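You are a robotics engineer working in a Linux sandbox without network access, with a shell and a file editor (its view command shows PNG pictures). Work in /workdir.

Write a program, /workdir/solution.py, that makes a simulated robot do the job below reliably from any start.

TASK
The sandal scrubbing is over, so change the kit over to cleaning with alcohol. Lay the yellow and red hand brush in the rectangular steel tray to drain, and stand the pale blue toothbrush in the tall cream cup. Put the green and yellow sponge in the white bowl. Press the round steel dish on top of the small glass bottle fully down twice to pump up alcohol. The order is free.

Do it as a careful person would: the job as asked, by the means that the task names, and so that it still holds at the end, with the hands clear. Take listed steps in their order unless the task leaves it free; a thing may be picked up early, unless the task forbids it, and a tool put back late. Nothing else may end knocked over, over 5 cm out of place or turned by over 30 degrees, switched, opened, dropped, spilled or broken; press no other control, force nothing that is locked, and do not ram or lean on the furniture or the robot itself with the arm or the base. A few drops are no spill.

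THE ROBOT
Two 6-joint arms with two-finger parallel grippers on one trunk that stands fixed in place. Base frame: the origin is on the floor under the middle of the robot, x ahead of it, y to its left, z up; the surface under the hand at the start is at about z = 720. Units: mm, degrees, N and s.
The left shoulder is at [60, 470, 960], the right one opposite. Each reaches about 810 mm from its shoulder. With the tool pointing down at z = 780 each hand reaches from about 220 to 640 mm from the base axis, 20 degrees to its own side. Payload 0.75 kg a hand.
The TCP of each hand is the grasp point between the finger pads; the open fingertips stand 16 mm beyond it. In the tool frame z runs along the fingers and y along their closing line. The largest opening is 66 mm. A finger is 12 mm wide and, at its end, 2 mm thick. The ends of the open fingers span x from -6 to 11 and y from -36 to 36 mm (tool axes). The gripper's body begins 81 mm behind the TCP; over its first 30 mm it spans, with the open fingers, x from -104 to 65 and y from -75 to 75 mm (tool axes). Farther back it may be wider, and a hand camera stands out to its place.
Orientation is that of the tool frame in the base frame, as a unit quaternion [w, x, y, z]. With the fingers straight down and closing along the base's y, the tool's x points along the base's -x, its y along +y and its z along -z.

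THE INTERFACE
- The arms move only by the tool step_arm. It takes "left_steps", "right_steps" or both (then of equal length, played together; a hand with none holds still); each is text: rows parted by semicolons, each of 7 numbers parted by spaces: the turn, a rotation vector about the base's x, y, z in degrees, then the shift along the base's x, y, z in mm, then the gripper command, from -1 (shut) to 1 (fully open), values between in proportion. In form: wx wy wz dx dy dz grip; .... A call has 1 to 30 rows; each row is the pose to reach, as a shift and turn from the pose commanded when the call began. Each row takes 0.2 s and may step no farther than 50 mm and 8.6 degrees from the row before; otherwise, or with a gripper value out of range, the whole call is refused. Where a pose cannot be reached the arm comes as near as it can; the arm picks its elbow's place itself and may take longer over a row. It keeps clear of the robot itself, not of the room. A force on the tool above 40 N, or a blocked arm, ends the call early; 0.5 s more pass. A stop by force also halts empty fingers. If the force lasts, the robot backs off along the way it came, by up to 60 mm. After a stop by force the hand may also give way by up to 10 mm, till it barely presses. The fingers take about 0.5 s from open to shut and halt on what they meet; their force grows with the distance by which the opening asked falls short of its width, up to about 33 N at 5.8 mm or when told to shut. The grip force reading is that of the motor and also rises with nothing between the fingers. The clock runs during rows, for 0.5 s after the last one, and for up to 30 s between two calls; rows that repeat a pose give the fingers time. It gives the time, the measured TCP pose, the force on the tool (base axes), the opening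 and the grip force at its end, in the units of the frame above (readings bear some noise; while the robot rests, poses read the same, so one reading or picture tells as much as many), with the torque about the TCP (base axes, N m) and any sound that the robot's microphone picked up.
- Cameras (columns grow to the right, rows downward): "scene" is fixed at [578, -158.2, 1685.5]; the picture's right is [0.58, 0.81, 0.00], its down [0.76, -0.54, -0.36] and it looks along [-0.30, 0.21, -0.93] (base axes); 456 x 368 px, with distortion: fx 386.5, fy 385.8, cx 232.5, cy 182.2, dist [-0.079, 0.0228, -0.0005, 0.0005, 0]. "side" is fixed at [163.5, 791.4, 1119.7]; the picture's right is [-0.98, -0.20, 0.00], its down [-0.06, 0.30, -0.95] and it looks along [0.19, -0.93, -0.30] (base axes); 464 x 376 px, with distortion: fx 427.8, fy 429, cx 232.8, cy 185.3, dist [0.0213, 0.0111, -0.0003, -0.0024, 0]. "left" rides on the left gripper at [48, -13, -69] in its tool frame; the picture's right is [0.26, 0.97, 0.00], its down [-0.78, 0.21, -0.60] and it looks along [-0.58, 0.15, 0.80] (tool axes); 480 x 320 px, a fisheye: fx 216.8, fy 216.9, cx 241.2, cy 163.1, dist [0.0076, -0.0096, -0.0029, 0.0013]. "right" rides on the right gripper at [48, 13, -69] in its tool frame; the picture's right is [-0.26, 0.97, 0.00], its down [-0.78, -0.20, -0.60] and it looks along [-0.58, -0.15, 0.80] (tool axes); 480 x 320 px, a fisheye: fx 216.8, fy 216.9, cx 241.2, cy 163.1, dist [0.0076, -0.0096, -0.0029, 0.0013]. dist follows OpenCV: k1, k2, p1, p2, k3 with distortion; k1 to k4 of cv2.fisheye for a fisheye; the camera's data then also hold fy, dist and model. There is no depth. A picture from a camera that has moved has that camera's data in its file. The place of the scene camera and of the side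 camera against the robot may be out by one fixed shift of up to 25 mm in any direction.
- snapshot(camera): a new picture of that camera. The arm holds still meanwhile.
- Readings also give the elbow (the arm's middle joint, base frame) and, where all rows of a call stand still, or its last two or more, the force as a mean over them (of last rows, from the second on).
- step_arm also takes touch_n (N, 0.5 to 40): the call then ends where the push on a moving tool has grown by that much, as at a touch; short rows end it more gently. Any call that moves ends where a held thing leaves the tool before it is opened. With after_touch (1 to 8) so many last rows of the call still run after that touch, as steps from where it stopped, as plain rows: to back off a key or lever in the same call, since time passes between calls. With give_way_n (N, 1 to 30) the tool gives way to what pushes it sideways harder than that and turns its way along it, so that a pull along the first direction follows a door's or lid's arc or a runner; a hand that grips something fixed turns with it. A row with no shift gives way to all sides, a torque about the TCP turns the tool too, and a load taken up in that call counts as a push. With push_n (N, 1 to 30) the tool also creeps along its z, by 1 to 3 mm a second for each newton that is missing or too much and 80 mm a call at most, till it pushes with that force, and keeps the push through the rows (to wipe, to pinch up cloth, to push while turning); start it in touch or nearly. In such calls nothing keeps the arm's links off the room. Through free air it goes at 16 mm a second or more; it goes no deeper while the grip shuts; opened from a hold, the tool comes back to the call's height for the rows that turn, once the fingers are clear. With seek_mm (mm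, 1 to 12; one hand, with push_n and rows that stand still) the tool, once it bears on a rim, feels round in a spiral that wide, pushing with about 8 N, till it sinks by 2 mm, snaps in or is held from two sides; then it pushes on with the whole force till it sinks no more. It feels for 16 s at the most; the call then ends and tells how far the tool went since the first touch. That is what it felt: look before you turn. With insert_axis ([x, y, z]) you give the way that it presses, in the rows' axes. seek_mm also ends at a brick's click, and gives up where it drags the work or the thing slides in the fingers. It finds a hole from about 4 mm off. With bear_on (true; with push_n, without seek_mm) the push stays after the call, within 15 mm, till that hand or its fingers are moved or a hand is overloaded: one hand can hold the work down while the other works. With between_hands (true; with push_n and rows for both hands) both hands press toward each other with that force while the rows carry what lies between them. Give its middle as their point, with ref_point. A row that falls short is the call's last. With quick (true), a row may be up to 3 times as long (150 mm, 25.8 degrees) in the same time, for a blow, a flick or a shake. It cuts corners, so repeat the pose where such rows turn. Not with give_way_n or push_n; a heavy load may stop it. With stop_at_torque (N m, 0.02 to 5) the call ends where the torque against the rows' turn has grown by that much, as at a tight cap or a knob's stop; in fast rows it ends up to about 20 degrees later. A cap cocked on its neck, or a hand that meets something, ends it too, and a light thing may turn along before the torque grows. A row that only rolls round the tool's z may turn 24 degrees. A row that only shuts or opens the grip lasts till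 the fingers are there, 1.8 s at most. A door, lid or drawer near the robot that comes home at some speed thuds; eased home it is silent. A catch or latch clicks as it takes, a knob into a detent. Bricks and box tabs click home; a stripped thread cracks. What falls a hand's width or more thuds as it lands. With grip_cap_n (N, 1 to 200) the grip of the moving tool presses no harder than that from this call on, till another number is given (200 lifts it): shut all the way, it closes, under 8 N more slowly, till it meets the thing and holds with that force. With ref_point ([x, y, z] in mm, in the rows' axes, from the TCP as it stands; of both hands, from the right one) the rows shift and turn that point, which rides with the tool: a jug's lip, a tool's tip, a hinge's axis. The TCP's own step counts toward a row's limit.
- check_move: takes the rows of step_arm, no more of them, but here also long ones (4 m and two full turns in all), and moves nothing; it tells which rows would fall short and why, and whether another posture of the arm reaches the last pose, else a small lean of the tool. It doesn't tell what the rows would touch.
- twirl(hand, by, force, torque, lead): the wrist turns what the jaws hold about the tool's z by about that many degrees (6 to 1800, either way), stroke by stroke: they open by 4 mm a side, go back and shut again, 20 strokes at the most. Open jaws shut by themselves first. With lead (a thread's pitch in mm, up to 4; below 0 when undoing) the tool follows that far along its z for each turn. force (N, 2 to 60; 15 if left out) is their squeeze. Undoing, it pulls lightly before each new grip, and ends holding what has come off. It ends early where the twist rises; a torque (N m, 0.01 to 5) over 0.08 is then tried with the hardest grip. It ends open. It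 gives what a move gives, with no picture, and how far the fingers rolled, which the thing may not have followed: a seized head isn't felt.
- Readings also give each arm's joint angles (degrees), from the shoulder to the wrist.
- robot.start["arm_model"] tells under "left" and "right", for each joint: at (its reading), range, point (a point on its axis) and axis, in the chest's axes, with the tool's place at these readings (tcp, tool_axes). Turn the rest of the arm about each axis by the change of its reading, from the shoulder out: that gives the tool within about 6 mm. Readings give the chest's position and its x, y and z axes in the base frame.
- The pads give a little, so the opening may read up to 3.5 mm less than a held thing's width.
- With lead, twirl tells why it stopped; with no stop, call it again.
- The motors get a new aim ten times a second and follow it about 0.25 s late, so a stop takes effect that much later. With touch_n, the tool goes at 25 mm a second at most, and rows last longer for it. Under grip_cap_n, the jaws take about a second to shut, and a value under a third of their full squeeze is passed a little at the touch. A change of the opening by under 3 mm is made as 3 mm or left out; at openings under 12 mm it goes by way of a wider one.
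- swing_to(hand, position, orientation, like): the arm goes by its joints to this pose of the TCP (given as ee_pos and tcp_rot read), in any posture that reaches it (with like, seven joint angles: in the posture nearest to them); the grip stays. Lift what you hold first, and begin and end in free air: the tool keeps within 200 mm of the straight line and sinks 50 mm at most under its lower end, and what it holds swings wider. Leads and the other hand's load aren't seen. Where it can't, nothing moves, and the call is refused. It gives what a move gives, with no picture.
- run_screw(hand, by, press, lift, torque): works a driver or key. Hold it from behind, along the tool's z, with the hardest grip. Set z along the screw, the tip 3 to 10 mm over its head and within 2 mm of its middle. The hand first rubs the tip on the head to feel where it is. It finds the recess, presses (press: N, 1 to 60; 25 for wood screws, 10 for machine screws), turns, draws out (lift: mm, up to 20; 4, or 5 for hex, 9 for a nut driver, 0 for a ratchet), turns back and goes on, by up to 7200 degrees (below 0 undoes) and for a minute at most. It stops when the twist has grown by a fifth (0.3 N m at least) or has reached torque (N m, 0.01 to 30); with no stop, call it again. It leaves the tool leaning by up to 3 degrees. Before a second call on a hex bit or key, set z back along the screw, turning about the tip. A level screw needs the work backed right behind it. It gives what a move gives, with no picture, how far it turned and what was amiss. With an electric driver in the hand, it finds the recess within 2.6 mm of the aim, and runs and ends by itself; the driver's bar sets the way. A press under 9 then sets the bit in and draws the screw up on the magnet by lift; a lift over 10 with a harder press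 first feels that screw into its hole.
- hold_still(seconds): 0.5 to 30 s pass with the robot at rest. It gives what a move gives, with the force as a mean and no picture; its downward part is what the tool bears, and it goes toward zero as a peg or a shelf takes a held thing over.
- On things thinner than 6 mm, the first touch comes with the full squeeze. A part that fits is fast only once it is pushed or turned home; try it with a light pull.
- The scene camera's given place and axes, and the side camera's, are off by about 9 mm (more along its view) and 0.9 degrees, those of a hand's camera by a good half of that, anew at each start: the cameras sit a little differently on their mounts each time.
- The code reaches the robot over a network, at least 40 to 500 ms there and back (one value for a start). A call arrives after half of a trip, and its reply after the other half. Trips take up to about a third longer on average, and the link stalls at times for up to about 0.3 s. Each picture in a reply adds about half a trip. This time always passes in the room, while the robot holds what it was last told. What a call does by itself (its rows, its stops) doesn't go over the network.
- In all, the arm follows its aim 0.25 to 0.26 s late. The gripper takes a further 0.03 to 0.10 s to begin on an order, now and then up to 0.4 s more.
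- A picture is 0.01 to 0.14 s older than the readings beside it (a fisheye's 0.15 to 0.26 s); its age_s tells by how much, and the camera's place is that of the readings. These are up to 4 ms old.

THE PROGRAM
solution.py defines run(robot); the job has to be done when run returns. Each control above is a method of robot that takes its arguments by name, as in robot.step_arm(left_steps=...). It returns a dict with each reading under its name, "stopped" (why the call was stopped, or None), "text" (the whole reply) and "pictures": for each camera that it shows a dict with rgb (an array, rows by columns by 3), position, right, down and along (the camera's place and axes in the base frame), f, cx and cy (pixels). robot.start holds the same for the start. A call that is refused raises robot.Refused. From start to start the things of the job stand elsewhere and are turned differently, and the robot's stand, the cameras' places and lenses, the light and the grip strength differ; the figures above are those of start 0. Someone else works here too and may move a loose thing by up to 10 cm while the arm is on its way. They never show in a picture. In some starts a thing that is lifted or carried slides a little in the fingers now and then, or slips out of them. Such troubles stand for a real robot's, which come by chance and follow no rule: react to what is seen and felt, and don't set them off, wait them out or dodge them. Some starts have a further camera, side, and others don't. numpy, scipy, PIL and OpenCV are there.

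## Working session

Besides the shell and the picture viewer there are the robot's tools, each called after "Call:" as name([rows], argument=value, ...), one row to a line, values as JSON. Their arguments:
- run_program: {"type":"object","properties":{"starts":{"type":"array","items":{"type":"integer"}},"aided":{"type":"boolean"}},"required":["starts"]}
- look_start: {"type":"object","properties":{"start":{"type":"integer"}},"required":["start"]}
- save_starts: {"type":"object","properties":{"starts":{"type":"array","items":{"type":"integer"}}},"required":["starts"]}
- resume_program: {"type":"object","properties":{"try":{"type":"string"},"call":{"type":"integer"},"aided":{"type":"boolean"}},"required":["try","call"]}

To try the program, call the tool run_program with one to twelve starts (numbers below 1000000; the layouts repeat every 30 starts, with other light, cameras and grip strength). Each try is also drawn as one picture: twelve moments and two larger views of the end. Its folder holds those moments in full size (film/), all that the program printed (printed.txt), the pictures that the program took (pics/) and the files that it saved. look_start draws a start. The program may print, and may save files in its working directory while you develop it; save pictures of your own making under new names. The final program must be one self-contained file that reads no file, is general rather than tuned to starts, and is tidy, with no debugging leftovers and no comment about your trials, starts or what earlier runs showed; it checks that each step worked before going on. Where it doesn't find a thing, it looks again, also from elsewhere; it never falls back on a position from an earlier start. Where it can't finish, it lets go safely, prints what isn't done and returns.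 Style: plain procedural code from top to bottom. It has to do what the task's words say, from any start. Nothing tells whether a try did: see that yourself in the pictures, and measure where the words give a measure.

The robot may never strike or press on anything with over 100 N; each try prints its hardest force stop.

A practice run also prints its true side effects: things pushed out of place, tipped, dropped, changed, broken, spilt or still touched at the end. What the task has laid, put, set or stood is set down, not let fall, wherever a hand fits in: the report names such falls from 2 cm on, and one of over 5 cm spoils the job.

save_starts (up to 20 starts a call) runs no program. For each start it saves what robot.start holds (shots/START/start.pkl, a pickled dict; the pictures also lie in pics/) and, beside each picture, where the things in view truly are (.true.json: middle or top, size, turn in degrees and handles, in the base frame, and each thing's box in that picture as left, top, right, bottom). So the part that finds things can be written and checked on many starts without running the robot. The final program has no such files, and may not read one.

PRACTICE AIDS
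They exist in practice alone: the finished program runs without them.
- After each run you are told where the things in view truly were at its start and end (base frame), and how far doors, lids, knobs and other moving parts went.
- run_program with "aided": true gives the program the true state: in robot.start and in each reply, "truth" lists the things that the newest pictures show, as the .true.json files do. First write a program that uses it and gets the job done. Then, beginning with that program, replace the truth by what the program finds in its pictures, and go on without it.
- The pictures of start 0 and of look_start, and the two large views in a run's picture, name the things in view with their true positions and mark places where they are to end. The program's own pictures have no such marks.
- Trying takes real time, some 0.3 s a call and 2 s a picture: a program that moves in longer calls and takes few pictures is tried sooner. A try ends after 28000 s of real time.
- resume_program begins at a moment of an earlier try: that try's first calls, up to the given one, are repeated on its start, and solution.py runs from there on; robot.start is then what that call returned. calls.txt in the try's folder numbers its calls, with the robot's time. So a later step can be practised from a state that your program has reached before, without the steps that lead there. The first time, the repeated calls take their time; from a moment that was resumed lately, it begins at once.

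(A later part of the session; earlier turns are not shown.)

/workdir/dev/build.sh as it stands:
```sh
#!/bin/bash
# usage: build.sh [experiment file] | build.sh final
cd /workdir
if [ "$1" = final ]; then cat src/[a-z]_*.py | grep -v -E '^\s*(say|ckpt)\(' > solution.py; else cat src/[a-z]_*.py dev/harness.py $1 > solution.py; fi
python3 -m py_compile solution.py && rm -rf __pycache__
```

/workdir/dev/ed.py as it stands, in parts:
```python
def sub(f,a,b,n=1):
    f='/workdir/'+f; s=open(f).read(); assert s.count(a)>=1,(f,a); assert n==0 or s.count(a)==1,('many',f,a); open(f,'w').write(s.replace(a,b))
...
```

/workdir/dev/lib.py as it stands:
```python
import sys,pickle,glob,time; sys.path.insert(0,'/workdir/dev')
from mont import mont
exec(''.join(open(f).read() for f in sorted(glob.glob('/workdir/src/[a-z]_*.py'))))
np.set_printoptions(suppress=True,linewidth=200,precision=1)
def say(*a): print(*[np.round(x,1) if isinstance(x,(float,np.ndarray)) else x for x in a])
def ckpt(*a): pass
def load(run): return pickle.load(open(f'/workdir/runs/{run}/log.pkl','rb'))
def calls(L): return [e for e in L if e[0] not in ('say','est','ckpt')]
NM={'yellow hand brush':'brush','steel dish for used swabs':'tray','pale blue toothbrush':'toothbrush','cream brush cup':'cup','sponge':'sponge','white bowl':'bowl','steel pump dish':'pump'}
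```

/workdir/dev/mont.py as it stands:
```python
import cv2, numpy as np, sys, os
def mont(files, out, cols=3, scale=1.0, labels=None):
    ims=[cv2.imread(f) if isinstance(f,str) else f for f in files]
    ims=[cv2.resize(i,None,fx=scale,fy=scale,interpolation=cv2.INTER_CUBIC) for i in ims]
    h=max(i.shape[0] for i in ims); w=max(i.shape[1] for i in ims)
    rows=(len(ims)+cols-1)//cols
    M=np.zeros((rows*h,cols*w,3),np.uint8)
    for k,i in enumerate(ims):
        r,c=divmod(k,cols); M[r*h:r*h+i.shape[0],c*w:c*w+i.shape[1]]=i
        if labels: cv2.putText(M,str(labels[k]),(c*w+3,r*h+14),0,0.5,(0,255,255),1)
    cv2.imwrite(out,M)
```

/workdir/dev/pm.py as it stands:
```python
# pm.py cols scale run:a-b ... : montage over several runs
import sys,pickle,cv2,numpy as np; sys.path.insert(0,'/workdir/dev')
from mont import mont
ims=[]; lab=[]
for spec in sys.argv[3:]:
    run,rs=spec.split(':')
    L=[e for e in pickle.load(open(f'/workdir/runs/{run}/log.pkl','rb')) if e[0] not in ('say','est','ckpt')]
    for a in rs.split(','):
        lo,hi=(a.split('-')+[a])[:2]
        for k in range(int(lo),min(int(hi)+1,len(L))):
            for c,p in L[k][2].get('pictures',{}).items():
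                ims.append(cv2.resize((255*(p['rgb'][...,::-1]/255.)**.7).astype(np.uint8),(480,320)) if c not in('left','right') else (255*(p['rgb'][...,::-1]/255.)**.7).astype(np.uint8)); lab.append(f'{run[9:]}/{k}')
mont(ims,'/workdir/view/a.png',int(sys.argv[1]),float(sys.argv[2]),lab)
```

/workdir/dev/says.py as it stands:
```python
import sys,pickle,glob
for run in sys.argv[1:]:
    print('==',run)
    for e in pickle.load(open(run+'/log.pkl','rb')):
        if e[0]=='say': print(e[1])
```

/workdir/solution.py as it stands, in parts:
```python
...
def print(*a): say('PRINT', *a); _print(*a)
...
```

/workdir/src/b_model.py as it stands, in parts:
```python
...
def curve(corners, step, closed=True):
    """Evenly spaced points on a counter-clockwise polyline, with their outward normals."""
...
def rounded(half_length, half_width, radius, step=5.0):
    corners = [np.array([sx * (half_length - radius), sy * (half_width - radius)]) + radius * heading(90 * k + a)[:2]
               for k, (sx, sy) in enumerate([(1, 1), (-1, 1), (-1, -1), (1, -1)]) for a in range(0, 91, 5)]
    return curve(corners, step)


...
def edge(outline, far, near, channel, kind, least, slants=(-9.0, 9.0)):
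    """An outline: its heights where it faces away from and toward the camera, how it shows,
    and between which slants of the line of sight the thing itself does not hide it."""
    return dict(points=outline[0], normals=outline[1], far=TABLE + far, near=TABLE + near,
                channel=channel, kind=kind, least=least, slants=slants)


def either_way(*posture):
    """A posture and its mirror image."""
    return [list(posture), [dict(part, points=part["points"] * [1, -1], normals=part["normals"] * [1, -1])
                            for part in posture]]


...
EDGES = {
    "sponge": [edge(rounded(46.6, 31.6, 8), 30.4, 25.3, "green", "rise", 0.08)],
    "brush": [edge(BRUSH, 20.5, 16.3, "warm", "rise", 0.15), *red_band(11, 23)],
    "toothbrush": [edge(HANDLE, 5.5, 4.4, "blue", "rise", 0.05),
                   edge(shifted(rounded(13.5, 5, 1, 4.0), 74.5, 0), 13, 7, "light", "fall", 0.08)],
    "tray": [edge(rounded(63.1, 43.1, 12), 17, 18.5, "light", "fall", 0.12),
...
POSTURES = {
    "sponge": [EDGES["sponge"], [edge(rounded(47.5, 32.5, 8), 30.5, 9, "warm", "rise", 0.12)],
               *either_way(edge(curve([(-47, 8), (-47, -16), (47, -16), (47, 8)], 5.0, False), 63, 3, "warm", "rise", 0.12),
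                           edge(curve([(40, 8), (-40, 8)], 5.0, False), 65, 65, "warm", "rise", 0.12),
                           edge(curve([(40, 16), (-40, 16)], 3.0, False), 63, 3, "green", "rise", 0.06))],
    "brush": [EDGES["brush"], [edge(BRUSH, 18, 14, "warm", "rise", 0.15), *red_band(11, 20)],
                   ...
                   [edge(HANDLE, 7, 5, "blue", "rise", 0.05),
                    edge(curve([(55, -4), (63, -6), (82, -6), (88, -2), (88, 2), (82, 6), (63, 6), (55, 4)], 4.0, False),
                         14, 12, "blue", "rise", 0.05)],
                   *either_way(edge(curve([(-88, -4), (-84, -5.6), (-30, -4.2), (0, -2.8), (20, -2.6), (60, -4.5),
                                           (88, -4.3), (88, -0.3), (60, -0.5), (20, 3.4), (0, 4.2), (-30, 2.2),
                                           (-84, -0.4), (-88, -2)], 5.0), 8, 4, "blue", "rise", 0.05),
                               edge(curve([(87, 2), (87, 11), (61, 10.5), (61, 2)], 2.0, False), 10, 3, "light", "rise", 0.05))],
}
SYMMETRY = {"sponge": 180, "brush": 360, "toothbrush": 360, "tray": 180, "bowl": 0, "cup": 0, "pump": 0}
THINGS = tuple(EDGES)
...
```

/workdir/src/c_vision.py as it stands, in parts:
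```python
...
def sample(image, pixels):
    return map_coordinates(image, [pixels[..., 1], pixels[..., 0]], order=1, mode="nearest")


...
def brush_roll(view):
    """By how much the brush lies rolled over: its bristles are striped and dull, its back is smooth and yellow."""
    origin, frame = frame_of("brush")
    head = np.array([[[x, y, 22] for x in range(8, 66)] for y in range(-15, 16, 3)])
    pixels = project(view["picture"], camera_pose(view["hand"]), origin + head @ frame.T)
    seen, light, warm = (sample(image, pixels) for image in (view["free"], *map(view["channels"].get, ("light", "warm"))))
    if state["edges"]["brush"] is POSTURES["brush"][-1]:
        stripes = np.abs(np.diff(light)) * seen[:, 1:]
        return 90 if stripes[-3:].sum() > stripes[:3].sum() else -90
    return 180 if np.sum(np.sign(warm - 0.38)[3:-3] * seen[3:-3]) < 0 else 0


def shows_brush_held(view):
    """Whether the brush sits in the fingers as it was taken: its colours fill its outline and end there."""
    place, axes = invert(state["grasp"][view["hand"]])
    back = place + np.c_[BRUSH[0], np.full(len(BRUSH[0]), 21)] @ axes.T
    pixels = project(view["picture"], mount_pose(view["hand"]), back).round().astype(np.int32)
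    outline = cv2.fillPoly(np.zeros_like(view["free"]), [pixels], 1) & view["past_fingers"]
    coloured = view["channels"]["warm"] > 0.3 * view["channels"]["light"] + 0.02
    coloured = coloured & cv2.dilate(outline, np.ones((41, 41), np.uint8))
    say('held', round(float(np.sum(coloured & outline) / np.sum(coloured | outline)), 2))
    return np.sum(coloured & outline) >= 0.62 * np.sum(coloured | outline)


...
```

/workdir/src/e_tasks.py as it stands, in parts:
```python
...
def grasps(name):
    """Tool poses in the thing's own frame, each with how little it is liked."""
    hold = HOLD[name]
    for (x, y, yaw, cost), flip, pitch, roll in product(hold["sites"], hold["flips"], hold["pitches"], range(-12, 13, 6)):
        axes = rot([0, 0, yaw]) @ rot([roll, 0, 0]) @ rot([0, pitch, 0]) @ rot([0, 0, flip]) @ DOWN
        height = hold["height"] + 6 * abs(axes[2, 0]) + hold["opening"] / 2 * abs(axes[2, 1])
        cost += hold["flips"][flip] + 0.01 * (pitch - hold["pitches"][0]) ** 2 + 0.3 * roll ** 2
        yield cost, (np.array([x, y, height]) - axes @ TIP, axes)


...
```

View /workdir/view/a.png

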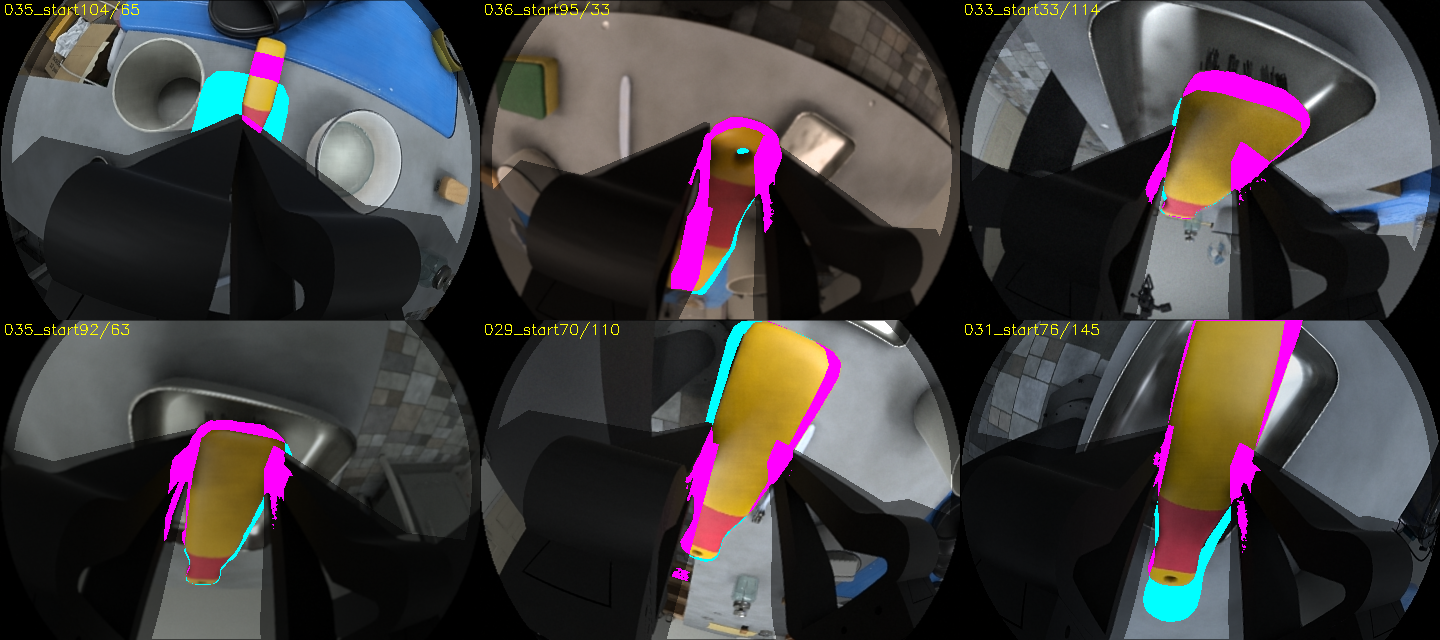

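```bash
cd /workdir; python3 - <<'E'
import sys; sys.path.insert(0,'dev')
from ed import sub
sub('src/c_vision.py','''    coloured = coloured & cv2.dilate(outline, np.ones((41, 41), np.uint8))
''','''    coloured = coloured & cv2.dilate(outline, np.ones((41, 41), np.uint8)) & view["past_fingers"]
''')
sub('src/c_vision.py','>= 0.62 * np.sum(coloured | outline)','>= 0.65 * np.sum(coloured | outline)')
sub('src/c_vision.py','''    seen, light, warm = (sample(image, pixels) for image in (view["free"], *map(view["channels"].get, ("light", "warm"))))
''','''    seen = sample(view["free"], pixels)
    light, warm = (sample(view["channels"][channel], pixels) for channel in ("light", "warm"))
''')
sub('src/b_model.py','''    "sponge": [EDGES["sponge"], [edge(rounded(47.5, 32.5, 8), 30.5, 9, "warm", "rise", 0.12)],
               *either_way(edge(curve([(-47, 8), (-47, -16), (47, -16), (47, 8)], 5.0, False), 63, 3, "warm", "rise", 0.12),
''','''    "sponge": [EDGES["sponge"], [edge(rounded(47.5, 32.5, 8), 30.5, 9, "warm", "rise", 0.12)],
               *either_way(edge(curve([(-47, 8), (-47, -16), (47, -16), (47, 8)], 5.0, False),
                                63, 3, "warm", "rise", 0.12),
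''')
sub('src/b_model.py','''                    edge(curve([(55, -4), (63, -6), (82, -6), (88, -2), (88, 2), (82, 6), (63, 6), (55, 4)], 4.0, False),
                         14, 12, "blue", "rise", 0.05)],
''','''                    edge(curve([(55, -4), (63, -6), (82, -6), (88, -2), (88, 2), (82, 6), (63, 6), (55, 4)],
                               4.0, False), 14, 12, "blue", "rise", 0.05)],
''')
sub('src/b_model.py','''                               edge(curve([(87, 2), (87, 11), (61, 10.5), (61, 2)], 2.0, False), 10, 3, "light", "rise", 0.05))],
''','''                               edge(curve([(87, 2), (87, 11), (61, 10.5), (61, 2)], 2.0, False),
                                    10, 3, "light", "rise", 0.05))],
''')
sub('src/e_tasks.py','''    for (x, y, yaw, cost), flip, pitch, roll in product(hold["sites"], hold["flips"], hold["pitches"], range(-12, 13, 6)):
''','''    rolls = range(-12, 13, 6)
    for (x, y, yaw, cost), flip, pitch, roll in product(hold["sites"], hold["flips"], hold["pitches"], rolls):
''')
E
dev/build.sh final; awk 'length>120{print FILENAME": "FNR": "length}' solution.py; wc solution.py; python3 - <<'E'
import ast,re
src=open('/workdir/solution.py').read(); t=ast.parse(src)
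names=[n.name for n in t.body if isinstance(n,(ast.FunctionDef,ast.ClassDef))]+[x.id for n in t.body if isinstance(n,ast.Assign) for tg in n.targets for x in ast.walk(tg) if isinstance(x,ast.Name)]
loads=[x.id for x in ast.walk(t) if isinstance(x,ast.Name) and isinstance(x.ctx,ast.Load)]
print([n for n in names if n not in loads])
for f in t.body:
    if isinstance(f,ast.FunctionDef):
        st={x.id for x in ast.walk(f) if isinstance(x,ast.Name) and isinstance(x.ctx,ast.Store)}|{a.arg for a in f.args.args}
        ld={x.id for x in ast.walk(f) if isinstance(x,ast.Name) and isinstance(x.ctx,ast.Load)}
        u=st-ld-{'_'}
        if u: print(f.name,u)
keys=set(re.findall(r'state\["(\w+)"\]',src)); print({k:len(re.findall(r'state\["%s"\]'%k,src)) for k in keys})
E
dev/build.sh
```

```text
 1364  8583 66637 solution.py
['run']
{'mean': 10, 'hints': 6, 'placed': 9, 'opening': 4, 'doubts': 2, 'edges': 11, 'roll': 4, 'cov': 9, 'view': 4, 'held': 18, 'joints': 2, 'mount': 2, 'grasp': 11, 'outlines': 3, 'known': 14, 'lost': 3, 'strokes': 3, 'robot': 3, 'reading': 5, 'white': 3, 'dangling': 5}
```

Call:
run_program(starts=[106,107,108,109,120,121,122,123,124,125,126,127], aided=true)

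```text
start 106: the program ran to its end; ended at 271 s after 170 calls; force stops 2, the hardest at 41 N; side effects: none; picture: runs/037_start106/film.png
truly, at the start (base frame, mm): yellow hand brush middle [340.0, 80.0, 732.0], turned 0.0 degrees; steel dish for used swabs middle [299.0, 305.0, 729.0], turned 85.0 degrees; pale blue toothbrush middle [417.0, 10.0, 727.0], turned 3.0 degrees; cream brush cup middle [461.0, 233.0, 768.0], turned -129.0 degrees; sponge middle [322.0, -92.0, 736.0]; white bowl middle [495.0, -95.0, 750.0], turned 111.0 degrees; steel pump dish middle [380.0, -340.0, 815.0], slid to -0.0 (shut 0.0, open 6.0); steel pump collar middle [380.0, -340.0, 768.0], turned -90.0 degrees; glass pump bottle middle [380.0, -340.0, 760.0], turned -90.0 degrees; nail brush middle [520.0, -350.0, 737.0], turned -90.0 degrees
truly, at the end (base frame, mm): yellow hand brush middle [295.0, 328.0, 738.0], turned -77.0 degrees; steel dish for used swabs middle [299.0, 305.0, 729.0], turned 85.0 degrees; pale blue toothbrush middle [478.0, 241.0, 802.0], turned 28.0 degrees; cream brush cup middle [461.0, 233.0, 768.0], turned -129.0 degrees; sponge middle [504.0, -94.0, 769.0]; white bowl middle [495.0, -95.0, 750.0], turned 111.0 degrees; steel pump dish middle [379.0, -340.0, 815.0], slid to -0.0 (shut 0.0, open 6.0); steel pump collar middle [379.0, -340.0, 768.0], turned -90.0 degrees; glass pump bottle middle [379.0, -340.0, 760.0], turned -90.0 degrees; nail brush middle [520.0, -350.0, 737.0], turned -90.0 degrees
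truly, parts that move: steel pump dish slides from 0 (shut) to 6 (open) mm: -0 at the start, -0 to 6 on the way, -0 at the end; right box flap turns from -25 (shut) to 165 (open) degrees: -0.3 at the start, -0.3 to -0.3 on the way, -0.3 at the end

start 107: the program ran to its end; ended at 333 s after 183 calls; force stops 1, the hardest at 40 N; side effects: none; picture: runs/037_start107/film.png
truly, at the start (base frame, mm): yellow hand brush middle [333.0, 223.0, 732.0], turned -27.0 degrees; steel dish for used swabs middle [367.0, 358.0, 729.0], turned -8.0 degrees; pale blue toothbrush middle [338.0, 27.0, 727.0], turned 7.0 degrees; cream brush cup middle [499.0, 124.0, 768.0], turned -113.0 degrees; sponge middle [289.0, -69.0, 736.0]; white bowl middle [463.0, -129.0, 750.0], turned 38.0 degrees; steel pump dish middle [380.0, -290.0, 815.0], slid to -0.0 (shut 0.0, open 6.0); steel pump collar middle [380.0, -290.0, 768.0], turned -90.0 degrees; glass pump bottle middle [380.0, -290.0, 760.0], turned -90.0 degrees; nail brush middle [520.0, -300.0, 737.0], turned -90.0 degrees
truly, at the end (base frame, mm): yellow hand brush middle [346.0, 361.0, 738.0], turned -8.0 degrees; steel dish for used swabs middle [367.0, 358.0, 729.0], turned -8.0 degrees; pale blue toothbrush middle [517.0, 122.0, 802.0], turned -3.0 degrees; cream brush cup middle [499.0, 124.0, 768.0], turned -113.0 degrees; sponge middle [469.0, -125.0, 768.0]; white bowl middle [463.0, -129.0, 750.0], turned 38.0 degrees; steel pump dish middle [380.0, -290.0, 815.0], slid to -0.0 (shut 0.0, open 6.0); steel pump collar middle [380.0, -290.0, 768.0], turned -90.0 degrees; glass pump bottle middle [380.0, -290.0, 760.0], turned -90.0 degrees; nail brush middle [520.0, -300.0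, 737.0], turned -90.0 degrees
truly, parts that move: steel pump dish slides from 0 (shut) to 6 (open) mm: -0 at the start, -0 to 6 on the way, -0 at the end; right box flap turns from -25 (shut) to 165 (open) degrees: -0.3 at the start, -0.3 to -0.3 on the way, -0.3 at the end
the bowl is not where it was

start 108: the program ran to its end; ended at 332 s after 167 calls; force stops 0; side effects: none; picture: runs/037_start108/film.png
truly, at the start (base frame, mm): yellow hand brush middle [405.0, 224.0, 732.0], turned -91.0 degrees; steel dish for used swabs middle [298.0, 316.0, 729.0], turned 55.0 degrees; pale blue toothbrush middle [265.0, 75.0, 727.0], turned 106.0 degrees; cream brush cup middle [437.0, 39.0, 768.0], turned -93.0 degrees; sponge middle [284.0, -93.0, 736.0]; white bowl middle [432.0, -112.0, 750.0], turned -164.0 degrees; steel pump dish middle [380.0, -290.0, 815.0], slid to -0.0 (shut 0.0, open 6.0); steel pump collar middle [380.0, -290.0, 768.0], turned -90.0 degrees; glass pump bottle middle [380.0, -290.0, 760.0], turned -90.0 degrees; nail brush middle [520.0, -300.0, 737.0], turned -90.0 degrees
truly, at the end (base frame, mm): yellow hand brush middle [284.0, 296.0, 738.0], turned 54.0 degrees; steel dish for used swabs middle [298.0, 316.0, 729.0], turned 55.0 degrees; pale blue toothbrush middle [437.0, 20.0, 802.0], turned -89.0 degrees; cream brush cup middle [437.0, 39.0, 768.0], turned -93.0 degrees; sponge middle [426.0, -104.0, 769.0]; white bowl middle [432.0, -112.0, 750.0], turned -164.0 degrees; steel pump dish middle [380.0, -290.0, 815.0], slid to -0.0 (shut 0.0, open 6.0); steel pump collar middle [380.0, -290.0, 768.0], turned -90.0 degrees; glass pump bottle middle [380.0, -290.0, 760.0], turned -90.0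 degrees; nail brush middle [520.0, -300.0, 737.0], turned -90.0 degrees
truly, parts that move: steel pump dish slides from 0 (shut) to 6 (open) mm: -0 at the start, -0 to 6 on the way, -0 at the end; right box flap turns from -25 (shut) to 165 (open) degrees: -0.3 at the start, -0.3 to -0.3 on the way, -0.3 at the end

start 109: the program ran to its end; ended at 258 s after 164 calls; force stops 1, the hardest at 41 N; side effects: none; picture: runs/037_start109/film.png
truly, at the start (base frame, mm): yellow hand brush middle [291.0, 271.0, 732.0], turned 80.0 degrees; steel dish for used swabs middle [451.0, 328.0, 729.0], turned 177.0 degrees; pale blue toothbrush middle [321.0, 122.0, 727.0], turned -10.0 degrees; cream brush cup middle [490.0, 120.0, 768.0], turned -88.0 degrees; sponge middle [320.0, -14.0, 736.0]; white bowl middle [495.0, -14.0, 750.0], turned 69.0 degrees; steel pump dish middle [380.0, -240.0, 815.0], slid to -0.0 (shut 0.0, open 6.0); steel pump collar middle [380.0, -240.0, 768.0], turned -90.0 degrees; glass pump bottle middle [380.0, -240.0, 760.0], turned -90.0 degrees; nail brush middle [520.0, -250.0, 737.0], turned -90.0 degrees
truly, at the end (base frame, mm): yellow hand brush middle [428.0, 329.0, 738.0], turned -2.0 degrees; steel dish for used swabs middle [451.0, 328.0, 729.0], turned 177.0 degrees; pale blue toothbrush middle [509.0, 120.0, 802.0], turned -3.0 degrees; cream brush cup middle [490.0, 120.0, 768.0], turned -88.0 degrees; sponge middle [505.0, -17.0, 769.0]; white bowl middle [495.0, -14.0, 750.0], turned 69.0 degrees; steel pump dish middle [381.0, -239.0, 815.0], slid to -0.0 (shut 0.0, open 6.0); steel pump collar middle [381.0, -239.0, 768.0], turned -90.0 degrees; glass pump bottle middle [381.0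, -239.0, 760.0], turned -90.0 degrees; nail brush middle [520.0, -250.0, 737.0], turned -90.0 degrees
truly, parts that move: steel pump dish slides from 0 (shut) to 6 (open) mm: -0 at the start, -0 to 6 on the way, -0 at the end; right box flap turns from -25 (shut) to 165 (open) degrees: -0.3 at the start, -0.3 to -0.3 on the way, -0.3 at the end

start 120: the program ran to its end; ended at 272 s after 164 calls; force stops 2, the hardest at 40 N; side effects: none; picture: runs/037_start120/film.png
truly, at the start (base frame, mm): yellow hand brush middle [343.0, 243.0, 732.0], turned -127.0 degrees; steel dish for used swabs middle [471.0, 271.0, 729.0], turned -97.0 degrees; pale blue toothbrush middle [468.0, 34.0, 727.0], turned -173.0 degrees; cream brush cup middle [484.0, 137.0, 768.0], turned 28.0 degrees; sponge middle [363.0, -76.0, 736.0]; white bowl middle [490.0, -115.0, 750.0], turned 178.0 degrees; steel pump dish middle [380.0, -290.0, 815.0], slid to -0.0 (shut 0.0, open 6.0); steel pump collar middle [380.0, -290.0, 768.0], turned -90.0 degrees; glass pump bottle middle [380.0, -290.0, 760.0], turned -90.0 degrees; nail brush middle [520.0, -300.0, 737.0], turned -90.0 degrees
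truly, at the end (base frame, mm): yellow hand brush middle [474.0, 294.0, 738.0], turned -97.0 degrees; steel dish for used swabs middle [471.0, 271.0, 729.0], turned -97.0 degrees; pale blue toothbrush middle [503.0, 135.0, 802.0], turned -2.0 degrees; cream brush cup middle [485.0, 137.0, 768.0], turned 28.0 degrees; sponge middle [482.0, -110.0, 769.0]; white bowl middle [490.0, -115.0, 750.0], turned 178.0 degrees; steel pump dish middle [381.0, -290.0, 815.0], slid to -0.0 (shut 0.0, open 6.0); steel pump collar middle [381.0, -290.0, 768.0], turned -91.0 degrees; glass pump bottle middle [381.0, -290.0, 760.0], turned -91.0 degrees; nail brush middle [520.0, -300.0, 737.0], turned -90.0 degrees
truly, parts that move: steel pump dish slides from 0 (shut) to 6 (open) mm: -0 at the start, -0 to 6 on the way, -0 at the end; right box flap turns from -25 (shut) to 165 (open) degrees: -0.3 at the start, -0.3 to -0.3 on the way, -0.3 at the end

start 121: the program ran to its end; ended at 306 s after 181 calls; force stops 0; side effects: none; picture: runs/037_start121/film.png
truly, at the start (base frame, mm): yellow hand brush middle [331.0, 124.0, 732.0], turned -32.0 degrees; steel dish for used swabs middle [410.0, 310.0, 729.0], turned -144.0 degrees; pale blue toothbrush middle [323.0, -26.0, 727.0], turned -27.0 degrees; cream brush cup middle [505.0, 16.0, 768.0], turned 51.0 degrees; sponge middle [302.0, -220.0, 736.0]; white bowl middle [498.0, -184.0, 750.0], turned 93.0 degrees; steel pump dish middle [380.0, -340.0, 815.0], slid to -0.0 (shut 0.0, open 6.0); steel pump collar middle [380.0, -340.0, 768.0], turned -90.0 degrees; glass pump bottle middle [380.0, -340.0, 760.0], turned -90.0 degrees; nail brush middle [520.0, -350.0, 737.0], turned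 -90.0 degrees
truly, at the end (base frame, mm): yellow hand brush middle [392.0, 298.0, 738.0], turned 36.0 degrees; steel dish for used swabs middle [410.0, 310.0, 729.0], turned -144.0 degrees; pale blue toothbrush middle [508.0, 34.0, 802.0], turned 80.0 degrees; cream brush cup middle [505.0, 16.0, 768.0], turned 51.0 degrees; sponge middle [507.0, -191.0, 770.0]; white bowl middle [498.0, -184.0, 750.0], turned 93.0 degrees; steel pump dish middle [380.0, -340.0, 815.0], slid to -0.0 (shut 0.0, open 6.0); steel pump collar middle [380.0, -340.0, 768.0], turned -90.0 degrees; glass pump bottle middle [380.0, -340.0, 760.0], turned -90.0 degrees; nail brush middle [520.0, -350.0, 737.0], turned -90.0 degrees
truly, parts that move: steel pump dish slides from 0 (shut) to 6 (open) mm: -0 at the start, -0 to 6 on the way, -0 at the end; right box flap turns from -25 (shut) to 165 (open) degrees: -0.3 at the start, -0.3 to -0.3 on the way, -0.3 at the end
the brush has moved

start 122: the program ran to its end; ended at 335 s after 180 calls; force stops 0; side effects: none; picture: runs/037_start122/film.png
truly, at the start (base frame, mm): yellow hand brush middle [340.0, 130.0, 732.0], turned 0.0 degrees; steel dish for used swabs middle [310.0, 242.0, 729.0], turned 71.0 degrees; pale blue toothbrush middle [339.0, 26.0, 727.0], turned -126.0 degrees; cream brush cup middle [506.0, 192.0, 768.0], turned 55.0 degrees; sponge middle [351.0, -170.0, 736.0]; white bowl middle [478.0, -127.0, 750.0], turned 84.0 degrees; steel pump dish middle [380.0, -290.0, 815.0], slid to -0.0 (shut 0.0, open 6.0); steel pump collar middle [380.0, -290.0, 768.0], turned -90.0 degrees; glass pump bottle middle [380.0, -290.0, 760.0], turned -90.0 degrees
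truly, at the end (base frame, mm): yellow hand brush middle [302.0, 220.0, 738.0], turned 70.0 degrees; steel dish for used swabs middle [310.0, 242.0, 729.0], turned 71.0 degrees; pale blue toothbrush middle [524.0, 194.0, 802.0], turned 4.0 degrees; cream brush cup middle [506.0, 192.0, 768.0], turned 55.0 degrees; sponge middle [485.0, -124.0, 768.0]; white bowl middle [478.0, -127.0, 750.0], turned 84.0 degrees; steel pump dish middle [379.0, -291.0, 815.0], slid to -0.0 (shut 0.0, open 6.0); steel pump collar middle [379.0, -291.0, 768.0], turned -90.0 degrees; glass pump bottle middle [379.0, -291.0, 760.0], turned -90.0 degrees; nail brush middle [520.0, -300.0, 737.0], turned -90.0 degrees
truly, parts that move: steel pump dish slides from 0 (shut) to 6 (open) mm: -0 at the start, -0 to 6 on the way, -0 at the end
the brush is not where it was

start 123: the program ran to its end; ended at 281 s after 182 calls; force stops 0; side effects: none; picture: runs/037_start123/film.png
truly, at the start (base frame, mm): yellow hand brush middle [455.0, 229.0, 732.0], turned 93.0 degrees; steel dish for used swabs middle [376.0, 393.0, 729.0], turned 86.0 degrees; pale blue toothbrush middle [376.0, 157.0, 727.0], turned 66.0 degrees; cream brush cup middle [540.0, 217.0, 768.0], turned 95.0 degrees; sponge middle [373.0, -144.0, 736.0]; white bowl middle [508.0, 16.0, 750.0], turned -34.0 degrees; steel pump dish middle [430.0, -240.0, 815.0], slid to -0.0 (shut 0.0, open 6.0); steel pump collar middle [430.0, -240.0, 768.0], turned -90.0 degrees; glass pump bottle middle [430.0, -240.0, 760.0], turned -90.0 degrees; nail brush middle [570.0, -250.0, 737.0], turned -90.0 degrees
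truly, at the end (base frame, mm): yellow hand brush middle [373.0, 373.0, 738.0], turned 88.0 degrees; steel dish for used swabs middle [376.0, 393.0, 729.0], turned 86.0 degrees; pale blue toothbrush middle [558.0, 219.0, 802.0], turned 6.0 degrees; cream brush cup middle [540.0, 217.0, 768.0], turned 95.0 degrees; sponge middle [513.0, 26.0, 770.0]; white bowl middle [508.0, 16.0, 750.0], turned -34.0 degrees; steel pump dish middle [429.0, -241.0, 815.0], slid to -0.0 (shut 0.0, open 6.0); steel pump collar middle [429.0, -241.0, 768.0], turned -90.0 degrees; glass pump bottle middle [429.0, -241.0, 760.0], turned -90.0 degrees; nail brush middle [570.0, -250.0, 737.0], turned -90.0 degrees
truly, parts that move: steel pump dish slides from 0 (shut) to 6 (open) mm: -0 at the start, -0 to 6 on the way, -0 at the end; right box flap turns from -25 (shut) to 165 (open) degrees: -0.3 at the start, -0.3 to -0.3 on the way, -0.3 at the end
the tray is not where it was

start 124: the program ran to its end; ended at 354 s after 206 calls; force stops 0; side effects: none; picture: runs/037_start124/film.png
truly, at the start (base frame, mm): yellow hand brush middle [305.0, 235.0, 732.0], turned 86.0 degrees; steel dish for used swabs middle [494.0, 341.0, 729.0], turned -3.0 degrees; pale blue toothbrush middle [424.0, 40.0, 727.0], turned -86.0 degrees; cream brush cup middle [502.0, 115.0, 768.0], turned 59.0 degrees; sponge middle [361.0, -107.0, 736.0]; white bowl middle [548.0, -112.0, 750.0], turned -171.0 degrees; steel pump dish middle [430.0, -240.0, 815.0], slid to -0.0 (shut 0.0, open 6.0); steel pump collar middle [430.0, -240.0, 768.0], turned -90.0 degrees; glass pump bottle middle [430.0, -240.0, 760.0], turned -90.0 degrees; nail brush middle [570.0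, -250.0, 737.0], turned -90.0 degrees
truly, at the end (base frame, mm): yellow hand brush middle [472.0, 343.0, 738.0], turned -4.0 degrees; steel dish for used swabs middle [494.0, 341.0, 729.0], turned -4.0 degrees; pale blue toothbrush middle [520.0, 118.0, 802.0], turned 8.0 degrees; cream brush cup middle [502.0, 115.0, 768.0], turned 59.0 degrees; sponge middle [556.0, -109.0, 769.0]; white bowl middle [548.0, -112.0, 750.0], turned -171.0 degrees; steel pump dish middle [429.0, -240.0, 815.0], slid to -0.0 (shut 0.0, open 6.0); steel pump collar middle [429.0, -240.0, 768.0], turned -90.0 degrees; glass pump bottle middle [429.0, -240.0, 760.0], turned -90.0 degrees; nail brush middle [570.0, -250.0, 737.0], turned -90.0 degrees
truly, parts that move: steel pump dish slides from 0 (shut) to 6 (open) mm: -0 at the start, -0 to 6 on the way, -0 at the end; right box flap turns from -25 (shut) to 165 (open) degrees: -0.3 at the start, -0.3 to -0.3 on the way, -0.3 at the end
the brush is not where it was
the toothbrush slipped out of the fingers

start 125: the program ran to its end; ended at 299 s after 172 calls; force stops 2, the hardest at 44 N; side effects: none; picture: runs/037_start125/film.png
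truly, at the start (base frame, mm): yellow hand brush middle [340.0, 130.0, 732.0], turned 0.0 degrees; steel dish for used swabs middle [355.0, 234.0, 729.0], turned -11.0 degrees; pale blue toothbrush middle [388.0, 34.0, 727.0], turned 2.0 degrees; cream brush cup middle [497.0, 226.0, 768.0], turned -170.0 degrees; sponge middle [319.0, -106.0, 736.0]; white bowl middle [470.0, -126.0, 750.0], turned -108.0 degrees; steel pump dish middle [380.0, -290.0, 815.0], slid to -0.0 (shut 0.0, open 6.0); steel pump collar middle [380.0, -290.0, 768.0], turned -90.0 degrees; glass pump bottle middle [380.0, -290.0, 760.0], turned -90.0 degrees
truly, at the end (base frame, mm): yellow hand brush middle [331.0, 238.0, 738.0], turned -11.0 degrees; steel dish for used swabs middle [355.0, 234.0, 729.0], turned -11.0 degrees; pale blue toothbrush middle [504.0, 208.0, 802.0], turned -61.0 degrees; cream brush cup middle [497.0, 226.0, 768.0], turned -170.0 degrees; sponge middle [468.0, -117.0, 769.0]; white bowl middle [470.0, -126.0, 750.0], turned -107.0 degrees; steel pump dish middle [381.0, -290.0, 815.0], slid to -0.0 (shut 0.0, open 6.0); steel pump collar middle [381.0, -290.0, 768.0], turned -91.0 degrees; glass pump bottle middle [381.0, -290.0, 760.0], turned -91.0 degrees; nail brush middle [520.0, -300.0, 737.0], turned -90.0 degrees
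truly, parts that move: steel pump dish slides from 0 (shut) to 6 (open) mm: -0 at the start, -0 to 6 on the way, -0 at the end

start 126: the program ran to its end; ended at 314 s after 188 calls; force stops 1, the hardest at 40 N; side effects: none; picture: runs/037_start126/film.png
truly, at the start (base frame, mm): yellow hand brush middle [332.0, 44.0, 732.0], turned 165.0 degrees; steel dish for used swabs middle [366.0, 394.0, 729.0], turned -40.0 degrees; pale blue toothbrush middle [376.0, 234.0, 727.0], turned 21.0 degrees; cream brush cup middle [494.0, 85.0, 768.0], turned -93.0 degrees; sponge middle [292.0, -172.0, 736.0]; white bowl middle [487.0, -108.0, 750.0], turned 4.0 degrees; steel pump dish middle [380.0, -240.0, 815.0], slid to -0.0 (shut 0.0, open 6.0); steel pump collar middle [380.0, -240.0, 768.0], turned -90.0 degrees; glass pump bottle middle [380.0, -240.0, 760.0], turned -90.0 degrees; nail brush middle [520.0, -250.0, 737.0], turned -90.0 degrees
truly, at the end (base frame, mm): yellow hand brush middle [353.0, 416.0, 738.0], turned -58.0 degrees; steel dish for used swabs middle [366.0, 394.0, 729.0], turned -40.0 degrees; pale blue toothbrush middle [513.0, 89.0, 802.0], turned 2.0 degrees; cream brush cup middle [494.0, 85.0, 768.0], turned -93.0 degrees; sponge middle [485.0, -99.0, 769.0]; white bowl middle [487.0, -108.0, 750.0], turned 4.0 degrees; steel pump dish middle [380.0, -240.0, 815.0], slid to -0.0 (shut 0.0, open 6.0); steel pump collar middle [380.0, -240.0, 768.0], turned -90.0 degrees; glass pump bottle middle [380.0, -240.0, 760.0], turned -90.0 degrees; nail brush middle [520.0, -250.0, 737.0], turned -90.0 degrees
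truly, parts that move: steel pump dish slides from 0 (shut) to 6 (open) mm: -0 at the start, -0 to 6 on the way, -0 at the end; right box flap turns from -25 (shut) to 165 (open) degrees: -0.3 at the start, -0.3 to -0.3 on the way, -0.3 at the end
the bowl is not where it was

start 127: the program ran to its end; ended at 259 s after 166 calls; force stops 0; side effects: none; picture: runs/037_start127/film.png
truly, at the start (base frame, mm): yellow hand brush middle [314.0, 162.0, 732.0], turned -144.0 degrees; steel dish for used swabs middle [295.0, 334.0, 729.0], turned -2.0 degrees; pale blue toothbrush middle [373.0, 72.0, 727.0], turned 7.0 degrees; cream brush cup middle [504.0, 201.0, 768.0], turned -122.0 degrees; sponge middle [323.0, -130.0, 736.0]; white bowl middle [461.0, -82.0, 750.0], turned 94.0 degrees; steel pump dish middle [380.0, -290.0, 815.0], slid to -0.0 (shut 0.0, open 6.0); steel pump collar middle [380.0, -290.0, 768.0], turned -90.0 degrees; glass pump bottle middle [380.0, -290.0, 760.0], turned -90.0 degrees
truly, at the end (base frame, mm): yellow hand brush middle [320.0, 333.0, 738.0], turned 178.0 degrees; steel dish for used swabs middle [295.0, 334.0, 729.0], turned -2.0 degrees; pale blue toothbrush middle [523.0, 202.0, 802.0], turned 1.0 degrees; cream brush cup middle [504.0, 201.0, 768.0], turned -122.0 degrees; sponge middle [467.0, -82.0, 768.0]; white bowl middle [461.0, -82.0, 750.0], turned 94.0 degrees; steel pump dish middle [380.0, -290.0, 815.0], slid to -0.0 (shut 0.0, open 6.0); steel pump collar middle [380.0, -290.0, 768.0], turned -90.0 degrees; glass pump bottle middle [380.0, -290.0, 760.0], turned -90.0 degrees; nail brush middle [520.0, -300.0, 737.0], turned -90.0 degrees
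truly, parts that move: steel pump dish slides from 0 (shut) to 6 (open) mm: -0 at the start, -0 to 6 on the way, -0 at the end; right box flap turns from -25 (shut) to 165 (open) degrees: -0.3 at the start, -0.3 to -0.3 on the way, -0.3 at the end
```

```bash
cd /workdir; cat dev/sum.py; python3 dev/sum.py runs/037* 2>&1 | cut -c1-260 | head -90
```

```text
# sum.py runs...: one-screen summary
import sys,pickle,re; sys.path.insert(0,'/workdir/dev')
from lib import *
for run in sys.argv[1:]:
    L=pickle.load(open(run+'/log.pkl','rb')); S=[e[1] for e in L if e[0]=='say']
    T={}
    for e in calls(L):
        for t in e[2].get('truth',[]):
            if t['name'] in NM: T[NM[t['name']]]=t
    o=[]
    for n,g in GOAL.items():
        if n in T and g in T: o.append('%s %d/%d'%(n[:3],np.linalg.norm(np.array(T[n]['centre'][:2])-T[g]['centre'][:2]),T[n]['centre'][2]))
    print('==',run[5:],' '.join(o),[s.split()[-1] for s in S if 'sunk' in s],S[-1])
    for s in S:
        if re.search('PRINT|STOPPED|SOUND|NOT THERE|LOST|Traceback',s): print('   ',s[:150] if 'STOPPED' not in s else s[:95])
== 037_start106 bru 23/738 spo 9/769 too 18/802 ['6.5', '6.4'] [170] real time 594
    [28] STOPPED stopped in row 4 (right hand): the held thing left the tool; the commanded pose is
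    [66] STOPPED stopped in row 2 (right hand): the force on the tool passed its limit at 41 N (the
    [82] STOPPED stopped in row 3 (right hand): the force on the tool passed its limit at 40 N (the
== 037_start107 bru 21/738 spo 7/768 too 18/802 ['6.1', '6.3'] [183] real time 903
    [45] PRINT the bowl is not where it was
    [47] STOPPED stopped in row 11 (right hand): the held thing left the tool; the commanded pose i
    [88] STOPPED stopped in row 3 (right hand): the force on the tool passed its limit at 40 N (the
== 037_start108 bru 24/738 spo 10/769 too 19/802 ['5.7', '5.8'] [167] real time 756
    [27] STOPPED stopped in row 4 (right hand): the held thing left the tool; the commanded pose is
== 037_start109 bru 23/738 spo 10/769 too 19/802 ['7.3', '6.6'] [164] real time 585
    [70] STOPPED stopped in row 4 (right hand): the force on the tool passed its limit at 41 N (the
== 037_start120 bru 23/738 spo 9/769 too 18/802 ['7.2', '6.7'] [164] real time 631
    [29] STOPPED stopped in row 4 (right hand): the held thing left the tool; the commanded pose is
    [68] STOPPED stopped in row 4 (right hand): the force on the tool passed its limit at 40 N (the
    [84] STOPPED stopped in row 4 (right hand): the force on the tool passed its limit at 40 N (the
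== 037_start121 bru 21/738 spo 11/770 too 18/802 ['8.6', '6.8'] [181] real time 701
    [96] PRINT the brush has moved
== 037_start122 bru 23/738 spo 7/768 too 18/802 ['7.1', '6.7'] [180] real time 775
    [29] STOPPED stopped in row 6 (right hand): the held thing left the tool; the commanded pose is
    [93] LOST {'brush'}
    [93] PRINT the brush is not where it was
== 037_start123 bru 20/738 spo 11/770 too 18/802 ['9.1', '7.5'] [182] real time 703
    [117] PRINT the tray is not where it was
== 037_start124 bru 22/738 spo 8/769 too 18/802 ['5.8', '6.0'] [206] real time 765
    [31] STOPPED stopped in row 4 (right hand): the held thing left the tool; the commanded pose is
    [96] LOST {'brush'}
    [96] PRINT the brush is not where it was
    [153] STOPPED stopped in row 6 (right hand): the held thing left the tool; the commanded pose i
    [153] PRINT the toothbrush slipped out of the fingers
== 037_start125 bru 24/738 spo 9/769 too 19/802 ['6.6', '7.4'] [172] real time 732
    [68] STOPPED stopped in row 3 (right hand): the force on the tool passed its limit at 44 N (the
    [85] STOPPED stopped in row 4 (right hand): the force on the tool passed its limit at 40 N (the
== 037_start126 bru 25/738 spo 9/769 too 19/802 ['6.3', '6.5'] [188] real time 884
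    [33] STOPPED stopped in row 2 (right hand): the held thing left the tool; the commanded pose is
    [45] PRINT the bowl is not where it was
    [101] STOPPED stopped in row 4 (right hand): the force on the tool passed its limit at 40 N (th
== 037_start127 bru 25/738 spo 6/768 too 19/802 ['6.5', '6.9'] [166] real time 629
    [27] STOPPED stopped in row 4 (right hand): the held thing left the tool; the commanded pose is
```

View /workdir/runs/037_start124/film.png

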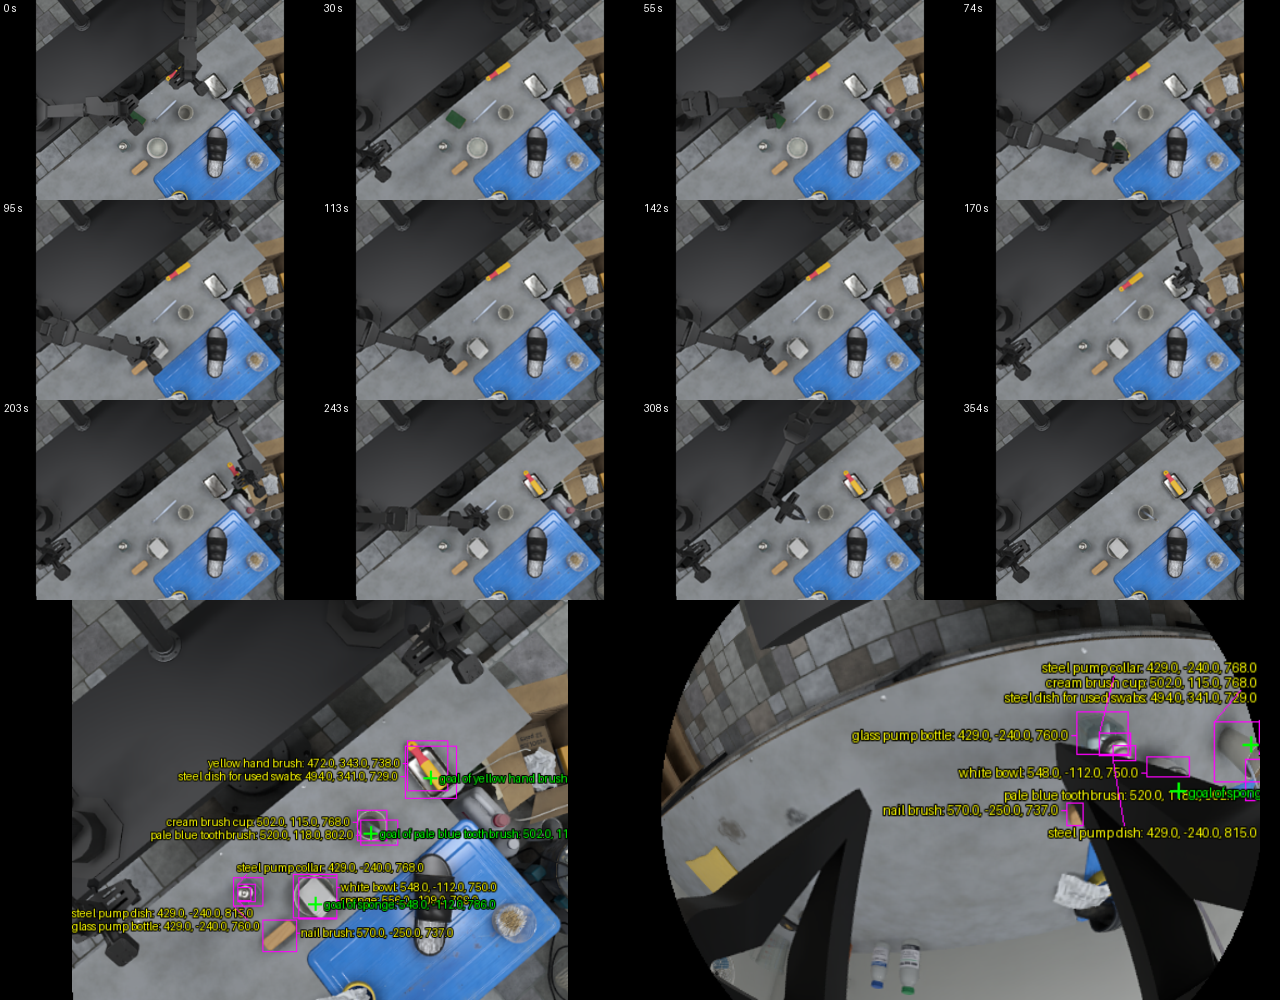

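```bash
cd /workdir; for s in 107 126; do python3 dev/says.py runs/037_start$s | sed -n 1,34p | cut -c1-200; echo; done; python3 dev/says.py runs/037_start123 | grep -B8 -A10 "tray is not" | cut -c1-160; python3 dev/pm.py 3 1 037_start107:45 037_start126:45 037_start123:117
```

```text
== runs/037_start107
[17] CKPT sponge
[17] plan sponge right 1.6 [ 33.  -18.   11.5] [ 16.5  -6.8 134.2]
[21] sponge 110 brspto off [  0.5   0.7 108.3] 66.1
[23] sponge 60 brspto off [-1.1 -0.3 61.2] 66.1
[27] sponge 36 brsp off [-0.3 -0.  36. ] 66.1
[31] sponge 0 spto off [-1.7  0.  -1.8] 66.1
[32] width 28.1 5.3
[33] width 28.1 4.5
[33] rest 1.6 [  4.5 -16.9  48. ] [-22.9 -29.8 -72.5]
[34] JUMP tray [ -2.4 -41.7   2.5]
[36] vantage [42.7 27.6 99.9] bo
[39] bowl 74 bo off [  3.2 -16.9  74.5] 28.1
[41] bowl 29.5 bo off [-0.1 -6.7 30. ] 28.1
[45] PRINT the bowl is not where it was
[47] STOPPED stopped in row 11 (right hand): the held thing left the tool; the commanded pose is now the measured one
[49] rest 1.6 [15.2  8.8 48. ] [  9.2 -34.2  29.1]
[52] vantage [-36.9  64.6  99.7] bocu
[55] bowl 74 bocuto off [12.   7.8 75.5] 28.1
[58] bowl 29.5 bocuto off [ 4.4  1.7 28.9] 28.1
[62] bowl 0 bocuto off [-0.   0.6  1.2] 28.1
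[69] cover sponge [0.0, 0.0, 0.052, 0.004]
[69] CKPT pump
[72] pump 110 bopu off [  0.1   0.3 113.6] 0.0
[74] pump 55 bopu off [-1.3 -1.  56.1] 0.0
[76] pump 25 bopu off [ 0.7 -0.4 25.4] 0.0
[79] pump 8 pu off [0.7 0.2 8. ] 0.0
[80] 0 tip [0.9 0.4 0.9] F [2.4 0.7 8.8]
[81] 6 tip [ 0.8  0.3 -0.5] F [ 2.7  0.8 13.7]
[82] 12 tip [ 0.8  0.1 -1.9] F [ 5.9  1.8 18.9]
[83] 16 tip [ 0.7  0.1 -2.3] F [ 3.3  1.  21.4]
[84] 20 tip [ 0.7 -0.  -3.9] F [ 2.2 -0.5 24.4]
[85] 24 tip [ 0.4 -0.2 -4.6] F [ 5.4  1.2 28.3]
[86] 27 tip [ 0.5 -0.1 -5.1] F [ 5.3  1.4 31.3]

== runs/037_start126
[10] JUMP sponge [ 11.3 -14.7  -1.2]
[17] CKPT sponge
[17] plan sponge right 26.8 [33.  18.  13.4] [   2.9   -7.1 -134.8]
[21] sponge 110 pusp off [  0.9  -1.3 110.7] 66.1
[23] sponge 60 pusp off [-0.5 -1.4 60.6] 66.1
[27] sponge 36 sp off [-1.3  0.1 35.9] 66.1
[32] sponge 0 sp off [-0.   0.8  0.2] 66.1
[33] STOPPED stopped in row 2 (right hand): the held thing left the tool; the commanded pose is now the measured one
[33] width 27.6 5.5
[34] width 27.3 4.8
[34] rest 3.3 [17.5  0.  48. ] [  0. -35.   0.]
[37] vantage [-54.2 -85.3 102.4] bobr
[42] bowl 74 brcupu off [16.  -1.4 75.4] 27.3
[45] PRINT the bowl is not where it was
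[49] rest 3.3 [-4.5 16.9 48. ] [ 31.9 -24.5 101.3]
[52] vantage [ 87.8 -47.7 101.2] bopu
[55] bowl 74 brcupu off [-4.8 15.2 74.8] 27.3
[59] bowl 29.5 bobrcu off [-1.1  6.4 31.3] 27.3
[63] bowl 0 bocu off [ 0.6 -1.7  1. ] 27.3
[69] cover sponge [0.0, 0.0, 0.048, 0.008]
[69] CKPT pump
[73] pump 110 bobrcupu off [ -0.7  -2.1 110.4] 0.0
[75] pump 55 pu off [-0.7  0.7 55.9] 0.0
[77] pump 25 pu off [-0.1 -0.6 25.2] 0.0
[79] pump 8 pu off [-0.6 -0.5  7.7] 0.0
[80] 0 tip [0.6 0.1 1.1] F [2.1 0.6 9.3]
[81] 6 tip [ 0.6  0.3 -0.5] F [-1.9 -2.6 12.2]
[82] 12 tip [ 0.4  0.1 -1.8] F [ 3.8  1.9 17.8]
[83] 16 tip [ 0.5 -0.1 -3.1] F [ 0.6  0.6 20.4]
[84] 20 tip [ 0.4 -0.2 -4. ] F [ 4.2  2.5 25.4]
[85] 24 tip [ 0.4 -0.3 -5.1] F [ 7.3  4.4 30.2]
[86] 27 tip [ 0.3 -0.3 -5.1] F [-0.5 -1.5 32.5]
[87] 30 tip [ 0.4 -0.3 -5.2] F [ 3.2  0.6 38.5]

[103] held 0.8
[105] held 0.8
[105] vantage [ 85.7  48.6 123.1] tr
[110] held 0.8
[110] tray 33 tr off [ 0.2 -1.5 31.9] 29.2
[113] held 0.8
[113] tray 9.0 tr off [-2.2  0.5  9.4] 29.2
[117] held 0.8
[117] PRINT the tray is not where it was
[120] held 0.8
[120] rest 2.7 [-24.8   0.   11. ] [0. 7. 0.]
[121] held 0.8
[123] held 0.8
[123] vantage [ 83.9  51.3 119.7] tr
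[126] held 0.8
[126] tray 33 tr off [-0.4 -0.1 32.1] 29.0
[130] held 0.8
[130] tray 9.0 tr off [-2.4  0.8  9.8] 29.0
[133] held 0.8
```

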